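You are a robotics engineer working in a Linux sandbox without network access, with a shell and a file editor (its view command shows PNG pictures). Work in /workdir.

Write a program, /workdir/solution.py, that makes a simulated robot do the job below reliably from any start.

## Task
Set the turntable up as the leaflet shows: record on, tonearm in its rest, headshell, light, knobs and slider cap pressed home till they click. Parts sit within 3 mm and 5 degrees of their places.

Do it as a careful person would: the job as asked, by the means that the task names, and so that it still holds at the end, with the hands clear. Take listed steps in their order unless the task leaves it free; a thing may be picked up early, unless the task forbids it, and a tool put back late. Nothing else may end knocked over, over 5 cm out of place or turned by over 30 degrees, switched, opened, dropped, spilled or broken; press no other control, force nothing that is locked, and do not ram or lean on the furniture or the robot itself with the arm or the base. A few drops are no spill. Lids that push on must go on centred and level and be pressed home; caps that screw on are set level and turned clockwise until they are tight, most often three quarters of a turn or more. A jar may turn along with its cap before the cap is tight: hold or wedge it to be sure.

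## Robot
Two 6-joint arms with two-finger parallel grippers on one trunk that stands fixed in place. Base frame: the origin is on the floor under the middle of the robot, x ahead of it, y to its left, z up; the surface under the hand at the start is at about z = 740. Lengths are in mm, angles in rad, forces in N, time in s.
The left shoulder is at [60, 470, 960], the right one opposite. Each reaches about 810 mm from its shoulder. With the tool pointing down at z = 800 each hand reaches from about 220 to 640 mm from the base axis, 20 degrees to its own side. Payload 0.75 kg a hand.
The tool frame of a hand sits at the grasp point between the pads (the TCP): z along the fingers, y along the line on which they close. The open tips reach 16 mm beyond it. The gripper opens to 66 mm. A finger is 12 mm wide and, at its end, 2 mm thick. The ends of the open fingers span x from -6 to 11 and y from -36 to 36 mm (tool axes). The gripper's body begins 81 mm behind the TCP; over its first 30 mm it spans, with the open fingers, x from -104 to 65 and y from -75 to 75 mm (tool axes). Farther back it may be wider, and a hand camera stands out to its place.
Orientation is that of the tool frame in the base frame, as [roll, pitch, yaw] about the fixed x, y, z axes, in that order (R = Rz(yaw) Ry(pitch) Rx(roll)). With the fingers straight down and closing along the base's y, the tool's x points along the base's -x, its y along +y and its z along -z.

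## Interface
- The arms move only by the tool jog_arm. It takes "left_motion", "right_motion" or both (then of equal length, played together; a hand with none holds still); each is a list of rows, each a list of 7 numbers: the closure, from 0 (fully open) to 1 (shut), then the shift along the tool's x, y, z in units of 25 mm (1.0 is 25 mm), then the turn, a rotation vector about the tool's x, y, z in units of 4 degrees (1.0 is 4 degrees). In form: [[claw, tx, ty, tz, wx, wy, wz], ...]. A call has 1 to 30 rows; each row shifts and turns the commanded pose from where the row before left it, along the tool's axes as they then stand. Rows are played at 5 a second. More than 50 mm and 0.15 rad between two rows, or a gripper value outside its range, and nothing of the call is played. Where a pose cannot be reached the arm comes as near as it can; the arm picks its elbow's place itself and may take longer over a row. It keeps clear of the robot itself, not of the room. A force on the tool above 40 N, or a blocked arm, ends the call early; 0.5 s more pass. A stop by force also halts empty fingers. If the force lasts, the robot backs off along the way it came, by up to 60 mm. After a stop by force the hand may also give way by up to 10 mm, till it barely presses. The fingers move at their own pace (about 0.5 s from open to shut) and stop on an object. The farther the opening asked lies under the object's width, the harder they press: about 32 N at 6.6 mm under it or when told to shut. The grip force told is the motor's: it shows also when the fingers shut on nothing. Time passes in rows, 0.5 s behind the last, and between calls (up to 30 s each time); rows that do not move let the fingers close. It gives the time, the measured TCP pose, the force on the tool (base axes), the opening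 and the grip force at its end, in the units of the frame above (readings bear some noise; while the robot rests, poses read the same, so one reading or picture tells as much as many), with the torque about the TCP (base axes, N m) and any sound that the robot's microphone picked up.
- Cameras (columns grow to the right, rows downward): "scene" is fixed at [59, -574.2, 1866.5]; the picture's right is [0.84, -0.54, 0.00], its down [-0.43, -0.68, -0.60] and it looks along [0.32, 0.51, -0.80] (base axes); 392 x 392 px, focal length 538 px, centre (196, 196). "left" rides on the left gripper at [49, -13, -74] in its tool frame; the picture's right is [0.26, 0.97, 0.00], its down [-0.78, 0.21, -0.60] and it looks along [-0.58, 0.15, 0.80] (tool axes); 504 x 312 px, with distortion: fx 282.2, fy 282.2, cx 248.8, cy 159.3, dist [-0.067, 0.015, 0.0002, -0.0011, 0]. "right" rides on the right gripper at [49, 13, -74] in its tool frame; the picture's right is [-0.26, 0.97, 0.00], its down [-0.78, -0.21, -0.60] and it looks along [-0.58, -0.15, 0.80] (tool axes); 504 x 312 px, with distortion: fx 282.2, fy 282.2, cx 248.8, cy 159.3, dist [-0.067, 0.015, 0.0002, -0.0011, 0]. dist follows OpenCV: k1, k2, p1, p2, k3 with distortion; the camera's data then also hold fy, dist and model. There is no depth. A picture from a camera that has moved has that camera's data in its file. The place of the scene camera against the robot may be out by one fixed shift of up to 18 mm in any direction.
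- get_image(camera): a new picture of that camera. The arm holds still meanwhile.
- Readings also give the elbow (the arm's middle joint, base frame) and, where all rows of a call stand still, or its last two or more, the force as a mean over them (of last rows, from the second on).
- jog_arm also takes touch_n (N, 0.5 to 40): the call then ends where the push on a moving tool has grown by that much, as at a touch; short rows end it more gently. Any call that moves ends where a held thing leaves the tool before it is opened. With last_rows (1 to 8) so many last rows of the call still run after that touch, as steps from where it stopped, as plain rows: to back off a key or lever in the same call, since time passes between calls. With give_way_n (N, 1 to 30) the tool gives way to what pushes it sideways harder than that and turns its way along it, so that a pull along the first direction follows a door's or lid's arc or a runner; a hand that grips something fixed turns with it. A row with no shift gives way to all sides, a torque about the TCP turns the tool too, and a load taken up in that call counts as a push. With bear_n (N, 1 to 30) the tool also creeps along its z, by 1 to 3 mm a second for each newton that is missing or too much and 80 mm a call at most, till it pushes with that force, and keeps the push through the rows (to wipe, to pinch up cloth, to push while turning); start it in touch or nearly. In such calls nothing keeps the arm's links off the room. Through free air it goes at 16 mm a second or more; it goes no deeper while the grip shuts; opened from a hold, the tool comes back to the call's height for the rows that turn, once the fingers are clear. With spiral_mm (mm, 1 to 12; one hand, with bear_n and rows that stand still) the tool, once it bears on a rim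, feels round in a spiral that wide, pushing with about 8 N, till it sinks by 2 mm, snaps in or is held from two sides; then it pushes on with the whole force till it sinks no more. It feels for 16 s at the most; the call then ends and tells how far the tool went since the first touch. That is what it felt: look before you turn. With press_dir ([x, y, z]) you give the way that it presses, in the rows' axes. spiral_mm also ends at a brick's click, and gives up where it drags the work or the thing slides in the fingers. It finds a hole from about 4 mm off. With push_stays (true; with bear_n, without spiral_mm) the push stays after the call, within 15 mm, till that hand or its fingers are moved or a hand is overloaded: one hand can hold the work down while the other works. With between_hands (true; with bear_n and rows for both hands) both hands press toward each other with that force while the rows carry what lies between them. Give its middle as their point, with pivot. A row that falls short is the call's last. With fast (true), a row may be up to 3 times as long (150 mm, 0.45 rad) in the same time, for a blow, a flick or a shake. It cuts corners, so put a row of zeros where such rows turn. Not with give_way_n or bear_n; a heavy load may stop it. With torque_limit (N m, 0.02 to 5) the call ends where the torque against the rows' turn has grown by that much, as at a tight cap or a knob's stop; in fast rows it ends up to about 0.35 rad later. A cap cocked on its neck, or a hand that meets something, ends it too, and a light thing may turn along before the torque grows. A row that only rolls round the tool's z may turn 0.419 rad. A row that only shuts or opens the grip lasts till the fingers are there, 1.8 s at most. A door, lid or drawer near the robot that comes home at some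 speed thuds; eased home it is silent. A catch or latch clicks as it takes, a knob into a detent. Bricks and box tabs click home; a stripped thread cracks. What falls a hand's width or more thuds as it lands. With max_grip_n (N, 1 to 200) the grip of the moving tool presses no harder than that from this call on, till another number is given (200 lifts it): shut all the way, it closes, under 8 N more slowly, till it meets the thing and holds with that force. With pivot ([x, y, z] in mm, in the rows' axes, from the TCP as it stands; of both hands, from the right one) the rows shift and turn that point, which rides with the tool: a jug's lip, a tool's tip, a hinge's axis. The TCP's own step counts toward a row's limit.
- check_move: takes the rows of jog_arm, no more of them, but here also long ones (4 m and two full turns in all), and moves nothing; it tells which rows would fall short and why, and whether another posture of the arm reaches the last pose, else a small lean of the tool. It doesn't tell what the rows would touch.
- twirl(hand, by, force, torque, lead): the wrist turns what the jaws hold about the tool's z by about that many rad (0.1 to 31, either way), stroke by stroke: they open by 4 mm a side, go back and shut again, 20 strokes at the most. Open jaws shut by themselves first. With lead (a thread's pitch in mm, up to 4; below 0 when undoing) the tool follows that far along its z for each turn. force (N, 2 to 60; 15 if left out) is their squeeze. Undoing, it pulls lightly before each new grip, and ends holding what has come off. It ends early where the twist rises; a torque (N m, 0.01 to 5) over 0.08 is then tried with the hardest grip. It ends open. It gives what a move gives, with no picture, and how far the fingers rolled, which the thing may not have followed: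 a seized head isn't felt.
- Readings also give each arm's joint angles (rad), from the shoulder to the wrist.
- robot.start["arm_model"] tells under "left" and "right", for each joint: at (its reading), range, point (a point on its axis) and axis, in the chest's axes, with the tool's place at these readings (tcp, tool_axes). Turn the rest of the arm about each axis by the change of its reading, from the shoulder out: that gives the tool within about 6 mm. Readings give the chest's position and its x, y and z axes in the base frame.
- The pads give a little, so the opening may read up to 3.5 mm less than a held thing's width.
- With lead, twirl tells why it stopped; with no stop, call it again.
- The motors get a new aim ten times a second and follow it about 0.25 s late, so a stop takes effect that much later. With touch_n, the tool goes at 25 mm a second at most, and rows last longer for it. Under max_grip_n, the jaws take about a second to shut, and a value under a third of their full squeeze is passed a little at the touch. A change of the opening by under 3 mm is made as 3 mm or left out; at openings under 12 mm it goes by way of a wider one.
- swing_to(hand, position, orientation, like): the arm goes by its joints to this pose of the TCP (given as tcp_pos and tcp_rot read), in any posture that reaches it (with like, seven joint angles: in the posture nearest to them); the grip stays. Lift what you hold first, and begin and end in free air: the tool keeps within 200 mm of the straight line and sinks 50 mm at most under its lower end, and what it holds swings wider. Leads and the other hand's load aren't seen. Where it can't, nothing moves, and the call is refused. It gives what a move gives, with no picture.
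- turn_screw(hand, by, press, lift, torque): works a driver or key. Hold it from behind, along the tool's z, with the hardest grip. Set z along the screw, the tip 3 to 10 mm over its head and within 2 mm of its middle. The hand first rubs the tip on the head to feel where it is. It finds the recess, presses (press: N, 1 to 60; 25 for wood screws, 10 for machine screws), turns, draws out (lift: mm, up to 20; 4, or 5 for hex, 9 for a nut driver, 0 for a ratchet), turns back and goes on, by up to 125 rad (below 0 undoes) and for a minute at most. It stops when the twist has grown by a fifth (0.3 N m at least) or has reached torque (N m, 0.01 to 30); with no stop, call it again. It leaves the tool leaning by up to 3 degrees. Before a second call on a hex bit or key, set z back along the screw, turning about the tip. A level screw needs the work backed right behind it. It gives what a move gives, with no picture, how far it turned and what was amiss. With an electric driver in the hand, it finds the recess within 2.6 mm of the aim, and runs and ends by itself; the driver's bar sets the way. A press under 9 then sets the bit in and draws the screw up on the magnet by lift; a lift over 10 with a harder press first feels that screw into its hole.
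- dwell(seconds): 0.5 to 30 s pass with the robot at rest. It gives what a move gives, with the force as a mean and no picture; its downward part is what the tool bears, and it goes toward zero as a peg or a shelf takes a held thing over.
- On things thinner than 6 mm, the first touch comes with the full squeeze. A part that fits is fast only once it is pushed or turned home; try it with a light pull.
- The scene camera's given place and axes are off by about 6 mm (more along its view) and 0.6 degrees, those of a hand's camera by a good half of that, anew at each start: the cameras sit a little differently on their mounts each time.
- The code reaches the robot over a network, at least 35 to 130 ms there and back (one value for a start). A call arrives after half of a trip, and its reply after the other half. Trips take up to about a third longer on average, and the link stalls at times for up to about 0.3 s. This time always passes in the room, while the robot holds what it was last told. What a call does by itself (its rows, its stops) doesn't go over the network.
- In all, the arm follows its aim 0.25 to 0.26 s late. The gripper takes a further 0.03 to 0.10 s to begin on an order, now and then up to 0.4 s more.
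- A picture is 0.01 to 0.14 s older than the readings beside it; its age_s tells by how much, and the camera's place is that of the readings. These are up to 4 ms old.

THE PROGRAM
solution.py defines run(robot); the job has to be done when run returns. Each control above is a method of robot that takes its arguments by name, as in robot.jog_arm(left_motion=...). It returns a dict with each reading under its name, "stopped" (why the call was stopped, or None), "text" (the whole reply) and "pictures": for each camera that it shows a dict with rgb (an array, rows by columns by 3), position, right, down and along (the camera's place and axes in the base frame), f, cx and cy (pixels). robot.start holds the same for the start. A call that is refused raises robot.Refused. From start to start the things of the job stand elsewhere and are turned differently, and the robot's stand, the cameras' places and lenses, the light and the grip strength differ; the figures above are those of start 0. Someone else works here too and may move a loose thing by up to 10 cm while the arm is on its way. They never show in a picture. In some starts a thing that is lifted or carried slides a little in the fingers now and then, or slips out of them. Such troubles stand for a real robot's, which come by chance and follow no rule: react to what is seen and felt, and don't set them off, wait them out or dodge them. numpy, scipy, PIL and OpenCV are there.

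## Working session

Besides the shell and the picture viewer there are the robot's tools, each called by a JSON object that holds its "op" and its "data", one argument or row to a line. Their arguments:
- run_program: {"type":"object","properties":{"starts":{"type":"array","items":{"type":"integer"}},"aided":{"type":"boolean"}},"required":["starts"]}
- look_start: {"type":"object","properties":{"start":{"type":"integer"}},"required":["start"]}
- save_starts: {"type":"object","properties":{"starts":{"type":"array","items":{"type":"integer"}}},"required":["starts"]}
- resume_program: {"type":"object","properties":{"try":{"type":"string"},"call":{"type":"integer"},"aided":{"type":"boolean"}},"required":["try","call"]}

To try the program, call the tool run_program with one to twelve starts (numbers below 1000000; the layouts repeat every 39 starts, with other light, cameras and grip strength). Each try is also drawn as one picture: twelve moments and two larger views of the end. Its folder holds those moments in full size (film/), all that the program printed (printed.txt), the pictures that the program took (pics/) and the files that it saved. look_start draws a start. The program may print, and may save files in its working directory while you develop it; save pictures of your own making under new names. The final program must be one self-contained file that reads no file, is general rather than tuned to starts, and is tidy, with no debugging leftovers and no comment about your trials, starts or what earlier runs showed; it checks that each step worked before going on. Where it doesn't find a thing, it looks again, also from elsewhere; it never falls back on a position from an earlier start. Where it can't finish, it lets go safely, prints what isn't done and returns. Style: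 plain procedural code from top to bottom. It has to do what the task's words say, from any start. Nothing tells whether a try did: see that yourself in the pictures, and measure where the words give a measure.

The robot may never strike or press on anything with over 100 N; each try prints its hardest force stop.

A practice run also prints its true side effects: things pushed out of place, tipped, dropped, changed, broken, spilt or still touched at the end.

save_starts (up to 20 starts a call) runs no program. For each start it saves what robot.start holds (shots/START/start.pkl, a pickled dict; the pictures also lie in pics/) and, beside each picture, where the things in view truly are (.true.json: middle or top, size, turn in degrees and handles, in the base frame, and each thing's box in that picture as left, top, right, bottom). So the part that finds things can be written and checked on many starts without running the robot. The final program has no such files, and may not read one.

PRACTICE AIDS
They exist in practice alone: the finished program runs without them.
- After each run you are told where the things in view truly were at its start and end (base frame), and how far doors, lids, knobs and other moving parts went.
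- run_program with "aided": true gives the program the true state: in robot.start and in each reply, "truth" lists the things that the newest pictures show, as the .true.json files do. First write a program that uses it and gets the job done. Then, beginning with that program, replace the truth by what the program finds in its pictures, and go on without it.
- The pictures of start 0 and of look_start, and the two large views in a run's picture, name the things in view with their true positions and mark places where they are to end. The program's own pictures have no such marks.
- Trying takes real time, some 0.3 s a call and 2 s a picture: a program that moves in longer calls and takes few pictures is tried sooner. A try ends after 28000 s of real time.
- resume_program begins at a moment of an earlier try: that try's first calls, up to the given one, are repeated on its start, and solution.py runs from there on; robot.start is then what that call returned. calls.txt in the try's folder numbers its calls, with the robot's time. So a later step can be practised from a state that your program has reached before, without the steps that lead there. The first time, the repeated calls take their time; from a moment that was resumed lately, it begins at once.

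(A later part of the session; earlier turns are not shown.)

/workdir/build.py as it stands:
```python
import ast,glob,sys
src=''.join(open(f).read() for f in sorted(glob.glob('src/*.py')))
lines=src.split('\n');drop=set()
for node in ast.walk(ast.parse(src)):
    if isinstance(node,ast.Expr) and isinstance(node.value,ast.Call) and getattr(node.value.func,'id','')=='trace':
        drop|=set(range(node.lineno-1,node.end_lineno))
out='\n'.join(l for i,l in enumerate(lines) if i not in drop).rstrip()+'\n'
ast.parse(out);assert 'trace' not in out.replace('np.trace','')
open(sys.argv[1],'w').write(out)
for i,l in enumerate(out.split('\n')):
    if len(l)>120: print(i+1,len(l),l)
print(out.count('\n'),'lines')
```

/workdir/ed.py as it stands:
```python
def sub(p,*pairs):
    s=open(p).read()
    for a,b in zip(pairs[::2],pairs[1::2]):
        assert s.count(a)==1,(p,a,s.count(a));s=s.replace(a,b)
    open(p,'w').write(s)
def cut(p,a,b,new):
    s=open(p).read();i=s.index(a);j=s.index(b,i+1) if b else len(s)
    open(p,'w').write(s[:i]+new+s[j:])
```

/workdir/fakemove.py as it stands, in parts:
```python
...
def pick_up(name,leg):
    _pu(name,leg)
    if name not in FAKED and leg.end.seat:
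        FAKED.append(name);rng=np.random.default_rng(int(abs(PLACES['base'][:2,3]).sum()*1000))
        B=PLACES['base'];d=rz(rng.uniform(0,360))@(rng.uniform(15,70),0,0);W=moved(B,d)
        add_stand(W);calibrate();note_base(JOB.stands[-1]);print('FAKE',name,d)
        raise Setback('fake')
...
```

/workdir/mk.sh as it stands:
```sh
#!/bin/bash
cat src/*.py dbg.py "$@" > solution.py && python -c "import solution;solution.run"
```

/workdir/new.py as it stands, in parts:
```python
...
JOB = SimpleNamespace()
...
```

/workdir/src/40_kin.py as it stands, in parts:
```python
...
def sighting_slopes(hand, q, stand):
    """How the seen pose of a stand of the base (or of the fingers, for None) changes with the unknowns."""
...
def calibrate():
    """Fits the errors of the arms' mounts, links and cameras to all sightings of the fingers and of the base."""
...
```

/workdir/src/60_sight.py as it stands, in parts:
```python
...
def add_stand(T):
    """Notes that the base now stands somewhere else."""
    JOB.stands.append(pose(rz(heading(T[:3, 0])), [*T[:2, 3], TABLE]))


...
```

```bash
cd /workdir && sed -n '/SNAP.*platter/,/SNAP.*slipmat/p' runs/061_start331/log.txt | cut -c1-160 | head -40; python - <<'EOF'
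from ed import sub
sub('fakemove.py',"add_stand(W);calibrate();","old=sorted((s for s in JOB.sightings if s['stand'] is not None),key=lambda s:-s['information'][0,0])[:4];add_stand(W);k=len(JOB.stands)-1\n        JOB.sightings+=[dict(s,stand=k,T=sighting_slopes(s['hand'],s['q'],k)[0]) for s in old]\n        calibrate();")
EOF
cat fakemove.py
```

```text
SNAP 120 platter
 120  188 PLAN platter 1.5 L7/7(cam above)
 125  195 platter v35 support 0.87 count 602 surprise 0.7
 125  195 platter v35 support 0.77 count 582 surprise 0.5
 125  195 platter v35 support 0.76 count 588 surprise 0.6
 125  195 platter v35 support 0.74 count 595 surprise 0.5
 125  195 platter v35 support 0.73 count 605 surprise 0.5
 125  195 platter v35 support 0.73 count 605 surprise 0.2
 125  195 platter v35 support 0.87 count 602 surprise 2.0
 125  195 platter v35 support 0.87 count 602 surprise 0.1
 125  195 platter v35 support 0.87 count 602 surprise 2.0
 125  195 platter v35 support 0.71 count 601 surprise 0.5
 125  195 platter v35 support 0.71 count 602 surprise 0.3
 125  195 platter v35 support 0.74 count 588 surprise 0.3
 125  195 platter v35 support 0.76 count 584 surprise 1.2
 127  200 settled miss [0.1 -0.0 0.8 0.1 -0.0 0.4]
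 128  202 shut width 55.6 wanted 55.4 miss [0.3 -0.2 0.9 0.1 -0.1 0.4]
 130  204 platter v36 support 0.77 count 541 surprise 0.7
 130  204 hold change [0.7 0.4 0.4 0.6 -0.2 0.2]
FAKE platter [-0.24 47.09  0.  ]
 130  204 SETBACK why Setback('fake')
 130  204 PLAN platter 0.2 L8/8(cam above)
 130  204 SETBACK why Setback('no clear way for the arm')
 131  204 platter v37 support 0.76 count 541 surprise 0.0
 131  204 hold change [-0.0 0.0 -0.0 0.0 0.1 0.1]
 131  204 PLAN platter 0.3 L8/8(cam above)
     MOVED 133 slipmat [3. 7. 0.] turn 0 tilt 88
     MOVED 133 vinyl record [3. 3. 0.] turn 0 tilt 91
     MOVED 133 record rack [2. 5. 0.] turn 0 tilt 0
     MOVED 134 vinyl record [ 2. -4.  0.] turn 0 tilt 90
 136  212 base v38 support 0.52 count 106 surprise 1.4
 136  212 base v38 support 0.48 count 120 surprise 1.3
 139  215 base v39 support 0.95 count 514 surprise 1.1
 144  226 base v40 support 0.88 count 93 surprise 0.9
 145  226 platter v41 support 0.77 count 545 surprise 0.4
 145  226 hold change [-0.5 -0.1 0.1 -0.1 1.1 0.1]
 145  226 base v41 support 0.95 count 65 surprise 0.4
 145  226 platter v40 support 0.85 count 511 surprise 1.6
 145  226 aside change [0.0 0.5 -0.0 0.3 -0.3 -0.1]
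 145  226 hub v41 support 0.95 count 233 surprise 1.6

def next_part():
    return next((n for n in ('hub','platter','slipmat') if not is_done(n)),None)
def check_tonearm(): pass
def check_weight(): pass
def weight_error(): return 0
_pu=pick_up;FAKED=[]
def pick_up(name,leg):
    _pu(name,leg)
    if name not in FAKED and leg.end.seat:
        FAKED.append(name);rng=np.random.default_rng(int(abs(PLACES['base'][:2,3]).sum()*1000))
        B=PLACES['base'];d=rz(rng.uniform(0,360))@(rng.uniform(15,70),0,0);W=moved(B,d)
        old=sorted((s for s in JOB.sightings if s['stand'] is not None),key=lambda s:-s['information'][0,0])[:4];add_stand(W);k=len(JOB.stands)-1
        JOB.sightings+=[dict(s,stand=k,T=sighting_slopes(s['hand'],s['q'],k)[0]) for s in old]
        calibrate();note_base(JOB.stands[-1]);print('FAKE',name,d)
        raise Setback('fake')
_rg=regroup
def regroup(s):
    if str(s)=='fake': JOB.setbacks[JOB.part]-=1
    else: _rg(s)
```

```bash
cd /workdir && ./mk.sh fakemove.py
```

```text
(no output)
```

{"op": "run_program", "data": {
  "starts": [298,259,328,329,333,336],
  "aided": true
}}

```text
start 298: the program ran to its end; ended at 448 s after 279 calls; force stops 0; side effects: none; picture: runs/062_start298/film.png
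truly, at the start (base frame, mm): turntable base middle [448.0, 53.0, 780.0], turned 92.0 degrees; spindle hub middle [271.0, 281.0, 761.0], turned 173.0 degrees; platter middle [316.0, 422.0, 747.0], turned 101.0 degrees; slipmat middle [484.0, 407.0, 832.0], turned -117.0 degrees; single adapter middle [264.0, 110.0, 748.0], turned 130.0 degrees; vinyl record middle [536.0, 381.0, 835.0], turned -117.0 degrees; tonearm middle [447.0, -182.0, 753.0], turned -91.0 degrees; counterweight middle [472.0, -263.0, 770.0], turned -103.0 degrees; headshell middle [383.0, -140.0, 749.0], turned -93.0 degrees; target light middle [555.0, -183.0, 747.0], turned -104.0 degrees; red knob middle [334.0, -231.0, 749.0], turned 11.0 degrees; yellow knob middle [279.0, -1.0, 749.0], turned 61.0 degrees; blue knob middle [296.0, -101.0, 749.0], turned -167.0 degrees; slider cap middle [277.0, -294.0, 747.0], turned -61.0 degrees; parts block middle [497.0, -267.0, 750.0], turned -103.0 degrees; record rack middle [510.0, 394.0, 760.0], turned -117.0 degrees
truly, at the end (base frame, mm): turntable base middle [472.0, 48.0, 780.0], turned 84.0 degrees; spindle hub middle [453.0, -14.0, 808.0], turned -54.0 degrees; platter middle [453.0, -14.0, 799.0], turned 144.0 degrees; slipmat middle [453.0, -14.0, 808.0], turned -138.0 degrees; single adapter middle [264.0, 110.0, 748.0], turned 130.0 degrees; vinyl record middle [536.0, 380.0, 835.0], turned -117.0 degrees; tonearm middle [447.0, -182.0, 753.0], turned -91.0 degrees; counterweight middle [472.0, -263.0, 770.0], turned -103.0 degrees; headshell middle [383.0, -140.0, 749.0], turned -93.0 degrees; target light middle [555.0, -183.0, 747.0], turned -104.0 degrees; red knob middle [334.0, -231.0, 749.0], turned 11.0 degrees; yellow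 knob middle [279.0, -1.0, 749.0], turned 61.0 degrees; blue knob middle [296.0, -101.0, 749.0], turned -167.0 degrees; slider cap middle [277.0, -294.0, 747.0], turned -61.0 degrees

start 259: the program ran to its end; ended at 529 s after 314 calls; force stops 0; side effects: none; picture: runs/062_start259/film.png
truly, at the start (base frame, mm): turntable base middle [448.0, 53.0, 780.0], turned 92.0 degrees; spindle hub middle [271.0, 281.0, 761.0], turned 173.0 degrees; platter middle [316.0, 422.0, 747.0], turned 101.0 degrees; slipmat middle [484.0, 407.0, 832.0], turned -117.0 degrees; single adapter middle [264.0, 110.0, 748.0], turned 130.0 degrees; vinyl record middle [536.0, 381.0, 835.0], turned -117.0 degrees; tonearm middle [447.0, -182.0, 753.0], turned -91.0 degrees; counterweight middle [472.0, -263.0, 770.0], turned -103.0 degrees; headshell middle [383.0, -140.0, 749.0], turned -93.0 degrees; target light middle [555.0, -183.0, 747.0], turned -104.0 degrees; red knob middle [334.0, -231.0, 749.0], turned 11.0 degrees; yellow knob middle [279.0, -1.0, 749.0], turned 61.0 degrees; blue knob middle [296.0, -101.0, 749.0], turned -167.0 degrees; slider cap middle [277.0, -294.0, 747.0], turned -61.0 degrees; parts block middle [497.0, -267.0, 750.0], turned -103.0 degrees; leaflet middle [752.0, 25.0, 873.0], turned -91.0 degrees
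truly, at the end (base frame, mm): turntable base middle [472.0, 50.0, 780.0], turned 84.0 degrees; spindle hub middle [453.0, -13.0, 808.0], turned -154.0 degrees; platter middle [453.0, -12.0, 799.0], turned -177.0 degrees; slipmat middle [453.0, -12.0, 808.0], turned -139.0 degrees; single adapter middle [264.0, 110.0, 748.0], turned 130.0 degrees; vinyl record middle [535.0, 381.0, 835.0], turned -117.0 degrees; tonearm middle [447.0, -182.0, 753.0], turned -91.0 degrees; counterweight middle [472.0, -263.0, 770.0], turned -103.0 degrees; headshell middle [383.0, -140.0, 749.0], turned -93.0 degrees; target light middle [555.0, -183.0, 747.0], turned -104.0 degrees; red knob middle [334.0, -231.0, 749.0], turned 11.0 degrees; yellow knob middle [279.0, -1.0, 749.0], turned 61.0 degrees; blue knob middle [296.0, -101.0, 749.0], turned -167.0 degrees; slider cap middle [277.0, -294.0, 747.0], turned -61.0 degrees

start 328: the program ran to its end; ended at 1247 s after 743 calls; force stops 3, the hardest at 42 N; side effects: none; picture: runs/062_start328/film.png
truly, at the start (base frame, mm): turntable base middle [476.0, -38.0, 780.0], turned 91.0 degrees; spindle hub middle [273.0, 117.0, 761.0], turned -67.0 degrees; platter middle [341.0, 301.0, 747.0], turned 130.0 degrees; slipmat middle [501.0, 257.0, 832.0], turned -99.0 degrees; single adapter middle [286.0, 26.0, 748.0], turned 58.0 degrees; vinyl record middle [559.0, 248.0, 835.0], turned -99.0 degrees; tonearm middle [507.0, -241.0, 753.0], turned -95.0 degrees; counterweight middle [541.0, -344.0, 770.0], turned -60.0 degrees; headshell middle [274.0, -194.0, 749.0], turned -126.0 degrees; target light middle [375.0, -396.0, 747.0], turned 19.0 degrees; red knob middle [363.0, -246.0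, 749.0], turned -94.0 degrees; yellow knob middle [321.0, -272.0, 749.0], turned 80.0 degrees; blue knob middle [329.0, -67.0, 749.0], turned 155.0 degrees; slider cap middle [267.0, -307.0, 747.0], turned -111.0 degrees; parts block middle [562.0, -330.0, 750.0], turned -60.0 degrees; record rack middle [531.0, 252.0, 760.0], turned -99.0 degrees
truly, at the end (base frame, mm): turntable base middle [463.0, -24.0, 780.0], turned 85.0 degrees; spindle hub middle [445.0, -87.0, 808.0], turned -118.0 degrees; platter middle [321.0, 175.0, 772.0], turned -179.0 degrees; slipmat middle [501.0, 257.0, 832.0], turned -99.0 degrees; single adapter middle [286.0, 26.0, 748.0], turned 58.0 degrees; vinyl record middle [559.0, 248.0, 835.0], turned -99.0 degrees; tonearm middle [507.0, -241.0, 753.0], turned -95.0 degrees; counterweight middle [541.0, -344.0, 770.0], turned -60.0 degrees; headshell middle [274.0, -194.0, 749.0], turned -126.0 degrees; target light middle [375.0, -396.0, 747.0], turned 19.0 degrees; red knob middle [363.0, -246.0, 749.0], turned -94.0 degrees; yellow knob middle [321.0, -272.0, 749.0], turned 80.0 degrees; blue knob middle [329.0, -67.0, 749.0], turned 155.0 degrees; slider cap middle [267.0, -307.0, 747.0], turned -111.0 degrees

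start 329: the program ran to its end; ended at 455 s after 277 calls; force stops 0; side effects: none; picture: runs/062_start329/film.png
truly, at the start (base frame, mm): turntable base middle [445.0, -78.0, 780.0], turned -90.0 degrees; spindle hub middle [263.0, -23.0, 761.0], turned -104.0 degrees; platter middle [305.0, 213.0, 747.0], turned -2.0 degrees; slipmat middle [448.0, 250.0, 832.0], turned -99.0 degrees; single adapter middle [209.0, -241.0, 748.0], turned -154.0 degrees; vinyl record middle [506.0, 241.0, 835.0], turned -99.0 degrees; tonearm middle [485.0, -323.0, 753.0], turned -104.0 degrees; counterweight middle [423.0, -417.0, 770.0], turned -99.0 degrees; headshell middle [268.0, -303.0, 749.0], turned -120.0 degrees; target light middle [264.0, -452.0, 747.0], turned 32.0 degrees; red knob middle [293.0, -130.0, 749.0], turned -139.0 degrees; blue knob middle [238.0, -126.0, 749.0], turned 29.0 degrees; slider cap middle [434.0, -511.0, 747.0], turned 179.0 degrees; parts block middle [448.0, -421.0, 750.0], turned -99.0 degrees; record rack middle [477.0, 245.0, 760.0], turned -99.0 degrees
truly, at the end (base frame, mm): turntable base middle [445.0, -78.0, 780.0], turned -90.0 degrees; spindle hub middle [456.0, -14.0, 808.0], turned -170.0 degrees; platter middle [456.0, -14.0, 799.0], turned 79.0 degrees; slipmat middle [456.0, -14.0, 808.0], turned 37.0 degrees; single adapter middle [209.0, -241.0, 748.0], turned -154.0 degrees; vinyl record middle [506.0, 241.0, 835.0], turned -99.0 degrees; tonearm middle [485.0, -323.0, 753.0], turned -104.0 degrees; counterweight middle [423.0, -417.0, 770.0], turned -99.0 degrees; headshell middle [268.0, -303.0, 749.0], turned -120.0 degrees; target light middle [264.0, -452.0, 747.0], turned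 32.0 degrees; red knob middle [293.0, -130.0, 749.0], turned -139.0 degrees; blue knob middle [238.0, -126.0, 749.0], turned 29.0 degrees; slider cap middle [434.0, -511.0, 747.0], turned 179.0 degrees

start 333: the program ran to its end; ended at 446 s after 267 calls; force stops 0; side effects: none; picture: runs/062_start333/film.png
truly, at the start (base frame, mm): turntable base middle [500.0, 20.0, 780.0], turned -88.0 degrees; spindle hub middle [306.0, 164.0, 761.0], turned 56.0 degrees; platter middle [339.0, 311.0, 747.0], turned -6.0 degrees; slipmat middle [580.0, 327.0, 832.0], turned -116.0 degrees; single adapter middle [293.0, 32.0, 748.0], turned -75.0 degrees; vinyl record middle [632.0, 301.0, 835.0], turned -116.0 degrees; tonearm middle [481.0, -184.0, 753.0], turned -97.0 degrees; counterweight middle [508.0, -273.0, 770.0], turned -90.0 degrees; headshell middle [429.0, -251.0, 749.0], turned -119.0 degrees; target light middle [630.0, -310.0, 747.0], turned 119.0 degrees; red knob middle [356.0, -191.0, 749.0], turned 180.0 degrees; yellow knob middle [396.0, -343.0, 749.0], turned -126.0 degrees; blue knob middle [338.0, -62.0, 749.0], turned 178.0 degrees; slider cap middle [327.0, -244.0, 747.0], turned 26.0 degrees; parts block middle [533.0, -272.0, 750.0], turned -90.0 degrees; leaflet middle [747.0, -13.0, 873.0], turned -87.0 degrees
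truly, at the end (base frame, mm): turntable base middle [500.0, 20.0, 780.0], turned -88.0 degrees; spindle hub middle [510.0, 84.0, 808.0], turned -112.0 degrees; platter middle [509.0, 84.0, 799.0], turned -108.0 degrees; slipmat middle [510.0, 84.0, 808.0], turned 48.0 degrees; single adapter middle [293.0, 32.0, 748.0], turned -75.0 degrees; vinyl record middle [631.0, 301.0, 835.0], turned -116.0 degrees; tonearm middle [481.0, -184.0, 753.0], turned -97.0 degrees; counterweight middle [508.0, -273.0, 770.0], turned -90.0 degrees; headshell middle [429.0, -251.0, 749.0], turned -119.0 degrees; target light middle [630.0, -310.0, 747.0], turned 119.0 degrees; red knob middle [356.0, -191.0, 749.0], turned 180.0 degrees; yellow knob middle [396.0, -343.0, 749.0], turned -126.0 degrees; blue knob middle [338.0, -62.0, 749.0], turned 178.0 degrees; slider cap middle [327.0, -244.0, 747.0], turned 26.0 degrees

start 336: the program ran to its end; ended at 374 s after 208 calls; force stops 0; side effects: none; picture: runs/062_start336/film.png
truly, at the start (base frame, mm): turntable base middle [524.0, -41.0, 780.0], turned -90.0 degrees; spindle hub middle [352.0, 97.0, 761.0], turned -105.0 degrees; platter middle [398.0, 247.0, 747.0], turned 96.0 degrees; slipmat middle [623.0, 239.0, 832.0], turned -94.0 degrees; single adapter middle [325.0, -41.0, 748.0], turned 139.0 degrees; vinyl record middle [681.0, 235.0, 835.0], turned -94.0 degrees; tonearm middle [549.0, -245.0, 753.0], turned -80.0 degrees; counterweight middle [565.0, -321.0, 770.0], turned -91.0 degrees; headshell middle [365.0, -200.0, 749.0], turned -111.0 degrees; target light middle [319.0, -124.0, 747.0], turned 126.0 degrees; red knob middle [531.0, -407.0, 749.0], turned 101.0 degrees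; yellow knob middle [438.0, -278.0, 749.0], turned -40.0 degrees; blue knob middle [369.0, -347.0, 749.0], turned 139.0 degrees; slider cap middle [672.0, -179.0, 747.0], turned -94.0 degrees; parts block middle [590.0, -321.0, 750.0], turned -91.0 degrees; record rack middle [652.0, 237.0, 760.0], turned -94.0 degrees
truly, at the end (base frame, mm): turntable base middle [524.0, -40.0, 780.0], turned -90.0 degrees; spindle hub middle [535.0, 24.0, 808.0], turned -165.0 degrees; platter middle [535.0, 24.0, 799.0], turned -9.0 degrees; slipmat middle [536.0, 23.0, 808.0], turned -104.0 degrees; single adapter middle [325.0, -41.0, 748.0], turned 139.0 degrees; vinyl record middle [679.0, 242.0, 835.0], turned -94.0 degrees; tonearm middle [549.0, -245.0, 753.0], turned -80.0 degrees; counterweight middle [565.0, -321.0, 770.0], turned -91.0 degrees; headshell middle [365.0, -200.0, 749.0], turned -111.0 degrees; target light middle [319.0, -124.0, 747.0], turned 126.0 degrees; red knob middle [531.0, -407.0, 749.0], turned 101.0 degrees; yellow knob middle [438.0, -278.0, 749.0], turned -40.0 degrees; blue knob middle [369.0, -347.0, 749.0], turned 139.0 degrees; slider cap middle [672.0, -179.0, 747.0], turned -94.0 degrees
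```

```bash
cd /workdir; python build.py solution.py; wc -l solution.py; grep -E "FAKE|SETBACK|MOVED|unconfirmed|stopped" runs/062_start328/log.txt | head -50; ls src; wc -l src/*
```

```text
2403 lines
2403 solution.py
FAKE hub [-26.99 -38.73   0.  ]
  99  161 SETBACK why Setback('fake')
 103  165 SETBACK why Missing('base')
FAKE platter [ 22.09 -40.85   0.  ]
 148  231 SETBACK why Setback('fake')
     call 157 jog_arm stopped in row 7 (left hand): the force on the tool passed its limit at 42 N (the readings are from after the stop); the commanded pose is now the mea 
 157  258 SETBACK why Setback('the hand was stopped')
 168  274 SETBACK why Missing('base')
     call 172 swing_to stopped (left hand): the force on the tool passed its limit at 40 N (the readings are from after the stop); the commanded pose is now the measured one 
 172  281 SETBACK why Setback('a swing went astray')
     MOVED 194 turntable base [ 5. -4.  0.] turn -1 tilt 0
 202  335 SETBACK why Missing('base')
     MOVED 205 turntable base [-4.  3.  0.] turn -1 tilt 0
     call 206 swing_to stopped (left hand): the force on the tool passed its limit at 40 N (the readings are from after the stop); the commanded pose is now the measured one 
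 206  341 SETBACK why Setback('a swing went astray')
     MOVED 208 turntable base [-14.  12.   0.] turn -4 tilt 0
 219  362 SETBACK why Missing('base')
 413  685 SETBACK why Setback("the platter isn't to be seen")
 556  926 SETBACK why Setback('there is no way to bring the platter to its place')
 739 1242 SETBACK why Setback("the platter isn't to be seen")
00_head.py
10_geom.py
20_shapes.py
25_base.py
27_parts.py
30_fit.py
40_kin.py
50_move.py
55_travel.py
60_sight.py
65_find.py
67_survey.py
70_plan.py
80_handle.py
90_job.py
   105 src/00_head.py
    79 src/10_geom.py
   126 src/20_shapes.py
    75 src/25_base.py
   123 src/27_parts.py
   169 src/30_fit.py
   129 src/40_kin.py
   170 src/50_move.py
   179 src/55_travel.py
   148 src/60_sight.py
   158 src/65_find.py
    90 src/67_survey.py
   237 src/70_plan.py
   449 src/80_handle.py
   194 src/90_job.py
  2431 total
```

```bash
cd /workdir; cat fakemove.py; diff -r src src_bak59
```

```text
def next_part():
    return next((n for n in ('hub','platter','slipmat') if not is_done(n)),None)
def check_tonearm(): pass
def check_weight(): pass
def weight_error(): return 0
_pu=pick_up;FAKED=[]
def pick_up(name,leg):
    _pu(name,leg)
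    if name not in FAKED and leg.end.seat:
        FAKED.append(name);rng=np.random.default_rng(int(abs(PLACES['base'][:2,3]).sum()*1000))
        B=PLACES['base'];d=rz(rng.uniform(0,360))@(rng.uniform(15,70),0,0);W=moved(B,d)
        old=sorted((s for s in JOB.sightings if s['stand'] is not None),key=lambda s:-s['information'][0,0])[:4];add_stand(W);k=len(JOB.stands)-1
        JOB.sightings+=[dict(s,stand=k,T=sighting_slopes(s['hand'],s['q'],k)[0]) for s in old]
        calibrate();note_base(JOB.stands[-1]);print('FAKE',name,d)
        raise Setback('fake')
_rg=regroup
def regroup(s):
    if str(s)=='fake': JOB.setbacks[JOB.part]-=1
    else: _rg(s)
diff -r src/00_head.py src_bak59/00_head.py
9d8
< from numpy.linalg import inv
diff -r src/10_geom.py src_bak59/10_geom.py
28a29,32
> def inv(T):
>     return pose(T[:3, :3].T, -T[:3, :3].T @ T[:3, 3])
> 
> 
diff -r src/40_kin.py src_bak59/40_kin.py
117c117
<             W = inv(inv(s["information"] + 1e-6 * np.eye(6)) + noise)
---
>             W = np.linalg.inv(np.linalg.inv(s["information"] + 1e-6 * np.eye(6)) + noise)
127c127
<     JOB.doubt = inv(H)
---
>     JOB.doubt = np.linalg.inv(H)
diff -r src/60_sight.py src_bak59/60_sight.py
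65,70d64
< def pins_down(found):
<     """Whether a fit fixes a thing's place on the table in all directions, which a straight edge alone doesn't."""
<     on_table = np.eye(6)[:, [0, 1, 5]] * [1, 1, 0.01]
<     return np.linalg.eigvalsh(on_table.T @ found["information"] @ on_table)[0] > 4
< 
< 
84c78
<             view["shows_base"] = pins_down(found)
---
>             view["shows_base"] = True
diff -r src/70_plan.py src_bak59/70_plan.py
60c60
<             found.append((h * len(holds) + hold[k], cost[k], tools[k], poses[turn[k]], inv(holds)[hold[k]],
---
>             found.append((h * len(holds) + hold[k], cost[k], tools[k], poses[turn[k]], np.linalg.inv(holds)[hold[k]],
diff -r src/80_handle.py src_bak59/80_handle.py
348,351c348,356
< def confirm_base(views):
<     """The base's pose from the first picture that plainly shows it. If none does, it has to be looked for anew."""
<     for view in views:
<         base = sight_base(view)
---
> def check_base(hand):
>     """The base's pose, as seen by the hand that brings a part or, if that sees too little of it, by the other one."""
>     view = take_picture(hand)
>     base = sight_base(view)
>     if view["shows_base"]:
>         return base
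>     ARMS[hand].retreat = tool_pose(hand)
>     for view in views_of(apply(PLACES["base"], [(110, 0, 0), (-110, 0, 0)])[:, :2], 320):
>         sight_base(view)
353,356c358
<             return base
<     if not JOB.false_alarms:
<         trace("base unconfirmed")
<         raise Missing("base")
---
>             break
360,366d361
< def views_of_base(hand):
<     """A picture by the given hand, and then pictures of the base's two halves by an empty one."""
<     yield take_picture(hand)
<     ARMS[hand].retreat = tool_pose(hand)
<     yield from views_of(apply(PLACES["base"], [(110, 0, 0), (-110, 0, 0)])[:, :2], 320)
< 
< 
392c387
<     glide(hand, confirm_base(views_of_base(hand)) @ hover, pace=8)
---
>     glide(hand, check_base(hand) @ hover, pace=8)
423c418
<         base = seat_frame(view, name, confirm_base([view]))
---
>         base = seat_frame(view, name, sight_base(view))
```

```bash
cd /workdir; sed -n 1,400p runs/062_start328/log.txt | cut -c1-220 | sed -n 40,170p
```

```text
 132  205 in left 1.8 miss [0.0 0.5 -1.8 0.0 0.0 0.2]
 134  208 press n 5.0 left 0.1 miss [-0.2 0.5 -0.1 -0.1 -0.0 -0.0] force [-1.5 -2.2 5.9]
 138  215 base v38 support 0.77 count 133 surprise 0.6
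 138  215 hub v38 support 0.92 count 384 surprise 0.4
 138  215 result off [0.2 -0.7 -0.4] tilt 0.7
     TRUE hub [ 0.2   0.12 -0.25] tilt 0 yaw 156
SNAP 138 platter
 138  215 PLAN platter 4.2 L37/37(cam below)
 143  222 platter v39 support 0.78 count 614 surprise 1.0
 143  222 platter v39 support 0.61 count 596 surprise 1.3
 143  222 platter v39 support 0.60 count 590 surprise 1.2
 143  222 platter v39 support 0.61 count 594 surprise 1.0
 143  222 platter v39 support 0.59 count 603 surprise 1.3
 143  222 platter v39 support 0.62 count 598 surprise 1.4
 143  222 platter v39 support 0.78 count 615 surprise 1.8
 143  222 platter v39 support 0.78 count 618 surprise 0.1
 143  222 platter v39 support 0.78 count 618 surprise 1.8
 143  222 platter v39 support 0.64 count 615 surprise 1.1
 143  222 platter v39 support 0.62 count 608 surprise 1.6
 143  222 platter v39 support 0.62 count 610 surprise 1.1
 143  222 platter v39 support 0.63 count 598 surprise 0.9
 145  228 settled miss [0.2 -0.4 0.2 -0.3 -0.1 0.4]
 146  229 shut width 55.7 wanted 55.4 miss [-1.6 -1.1 0.1 0.1 0.2 -0.4]
 148  231 platter v40 support 0.85 count 454 surprise 2.8
 148  231 hold change [-0.8 1.6 0.4 -0.2 -0.2 -0.3]
FAKE platter [ 22.09 -40.85   0.  ]
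 148  231 SETBACK why Setback('fake')
 148  231 PLAN platter 7.8 L38/38(cam below)+R37/37(cam above)
 149  236 swing refused q [0.6 0.0 2.6 0.4 -0.5 -0.2] to [0.9 0.2 2.2 -0.1 0.4 1.1] why it found no way there; nothing moved
 156  255 platter v41 support 0.19 count 335 surprise 3.2
 156  255 platter v41 support 0.67 count 57 surprise 1.7
 156  255 hold change [-11.4 0.3 0.9 1.3 13.7 0.3]
     call 157 jog_arm stopped in row 7 (left hand): the force on the tool passed its limit at 42 N (the readings are from after the stop); the commanded pose is now the mea 
 157  258 SETBACK why Setback('the hand was stopped')
 160  262 platter v42 support 0.80 count 67 surprise 0.6
 160  262 hold change [0.3 0.1 0.2 0.3 1.7 0.0]
 160  262 PLAN platter 11.8 L53/53(cam below)
 164  269 base v43 support 0.00 count 0 surprise 0.0
 168  274 base v44 support 0.04 count 432 surprise 0.9
 168  274 base v44 support 0.18 count 474 surprise 3.1
 168  274 SETBACK why Missing('base')
 171  278 platter v45 support 0.85 count 58 surprise 1.2
 171  278 hold change [2.0 -0.1 0.2 -0.1 1.2 -0.1]
     call 172 swing_to stopped (left hand): the force on the tool passed its limit at 40 N (the readings are from after the stop); the commanded pose is now the measured one 
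 172  281 SETBACK why Setback('a swing went astray')
 173  281 platter v46 support 0.00 count 0 surprise 0.0
 173  281 platter v46 support 0.42 count 131 surprise 2.8
 179  291 down miss [-0.2 -1.5 2.1 -0.2 -0.1 -0.2]
 185  301 base v47 support 0.00 count 0 surprise 0.0
 185  301 PLAN platter 7.0 L53/52(cam below)
 188  314 platter v48 support 0.75 count 651 surprise 0.7
 188  314 platter v48 support 0.64 count 615 surprise 0.2
 188  314 platter v48 support 0.64 count 611 surprise 0.5
 188  314 platter v48 support 0.64 count 609 surprise 1.1
 188  314 platter v48 support 0.60 count 619 surprise 0.3
 188  314 platter v48 support 0.62 count 641 surprise 0.8
 188  314 platter v48 support 0.75 count 650 surprise 1.8
 188  314 platter v48 support 0.75 count 650 surprise 0.0
 188  314 platter v48 support 0.76 count 651 surprise 1.8
 188  314 platter v48 support 0.62 count 651 surprise 0.5
 188  314 platter v48 support 0.63 count 634 surprise 0.5
 188  314 platter v48 support 0.62 count 626 surprise 0.4
 188  314 platter v48 support 0.64 count 623 surprise 0.2
 191  321 settled miss [-0.5 0.1 -0.8 -0.1 -0.1 -0.2]
 192  322 shut width 55.7 wanted 55.4 miss [-0.0 0.3 -0.7 0.0 -0.1 -0.2]
 194  324 platter v49 support 0.89 count 290 surprise 0.2
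 194  324 hold change [-0.4 0.0 0.1 -0.2 0.2 0.0]
     MOVED 194 turntable base [ 5. -4.  0.] turn -1 tilt 0
 198  330 base v50 support 0.00 count 0 surprise 0.0
 202  335 base v51 support 0.05 count 397 surprise 0.7
 202  335 base v51 support 0.14 count 409 surprise 3.1
 202  335 SETBACK why Missing('base')
 205  339 platter v52 support 0.88 count 273 surprise 0.5
 205  339 hold change [0.3 0.2 0.1 0.2 0.5 -0.5]
     MOVED 205 turntable base [-4.  3.  0.] turn -1 tilt 0
     call 206 swing_to stopped (left hand): the force on the tool passed its limit at 40 N (the readings are from after the stop); the commanded pose is now the measured one 
 206  341 SETBACK why Setback('a swing went astray')
 207  341 platter v53 support 0.00 count 0 surprise 0.0
 207  341 platter v53 support 0.00 count 0 surprise 0.0
     MOVED 208 turntable base [-14.  12.   0.] turn -4 tilt 0
 213  353 down miss [0.9 -0.6 2.0 0.1 0.1 0.3]
 219  362 base v54 support 0.01 count 174 surprise 0.2
 219  362 base v54 support 0.08 count 180 surprise 2.3
 219  362 SETBACK why Missing('base')
 229  373 base v57 support 0.95 count 505 surprise 0.2
 232  377 base v58 support 1.00 count 100 surprise 0.8
 235  383 base v59 support 0.89 count 315 surprise 1.0
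 238  390 base v60 support 0.96 count 111 surprise 0.5
 241  396 base v61 support 0.89 count 90 surprise 0.7
 244  402 base v62 support 0.90 count 271 surprise 0.6
 247  406 base v63 support 0.00 count 0 surprise 0.0
 250  410 base v64 support 0.97 count 268 surprise 0.7
 253  416 base v65 support 0.95 count 492 surprise 0.5
 256  422 base v66 support 0.96 count 328 surprise 0.7
 259  427 base v67 support 1.00 count 17 surprise 0.2
 262  432 base v68 support 0.00 count 0 surprise 0.0
 265  436 base v69 support 0.80 count 144 surprise 0.5
 268  441 base v70 support 0.00 count 0 surprise 0.0
 271  445 base v71 support 0.93 count 168 surprise 0.4
 274  450 base v72 support 0.94 count 31 surprise 0.3
 277  455 base v73 support 0.00 count 0 surprise 0.0
 280  460 base v74 support 0.00 count 0 surprise 0.0
 283  463 base v75 support 0.00 count 0 surprise 0.0
 286  468 base v76 support 0.92 count 401 surprise 0.8
 289  474 base v77 support 0.87 count 123 surprise 0.1
 292  479 base v78 support 0.95 count 259 surprise 0.3
 295  485 base v79 support 0.94 count 487 surprise 0.5
 298  491 base v80 support 0.00 count 0 surprise 0.0
 302  497 base v81 support 0.89 count 215 surprise 0.5
 305  502 base v82 support 0.00 count 0 surprise 0.0
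 308  507 base v83 support 0.98 count 305 surprise 0.7
 311  512 base v84 support 0.00 count 0 surprise 0.0
 314  516 base v85 support 1.00 count 53 surprise 0.3
 317  521 base v86 support 1.00 count 28 surprise 0.1
 320  527 base v87 support 0.00 count 0 surprise 0.0
 323  532 base v88 support 1.00 count 25 surprise 0.0
 326  536 base v89 support 0.00 count 0 surprise 0.0
 329  542 base v90 support 0.96 count 363 surprise 0.3
 332  546 base v91 support 0.00 count 0 surprise 0.0
 335  551 base v92 support 0.94 count 391 surprise 0.4
 338  556 base v93 support 0.95 count 502 surprise 0.3
 341  563 base v94 support 0.95 count 459 surprise 0.4
 344  569 base v95 support 0.97 count 219 surprise 0.3
 347  574 base v96 support 0.85 count 40 surprise 0.4
 350  579 base v97 support 0.72 count 253 surprise 0.6
 353  584 base v98 support 0.92 count 230 surprise 1.0
 356  588 base v99 support 0.97 count 96 surprise 0.5
 359  594 base v100 support 0.96 count 267 surprise 0.4
 362  599 base v101 support 0.94 count 34 surprise 0.4
 365  604 base v102 support 0.00 count 0 surprise 0.0
 368  610 base v103 support 0.48 count 12 surprise 0.9
```

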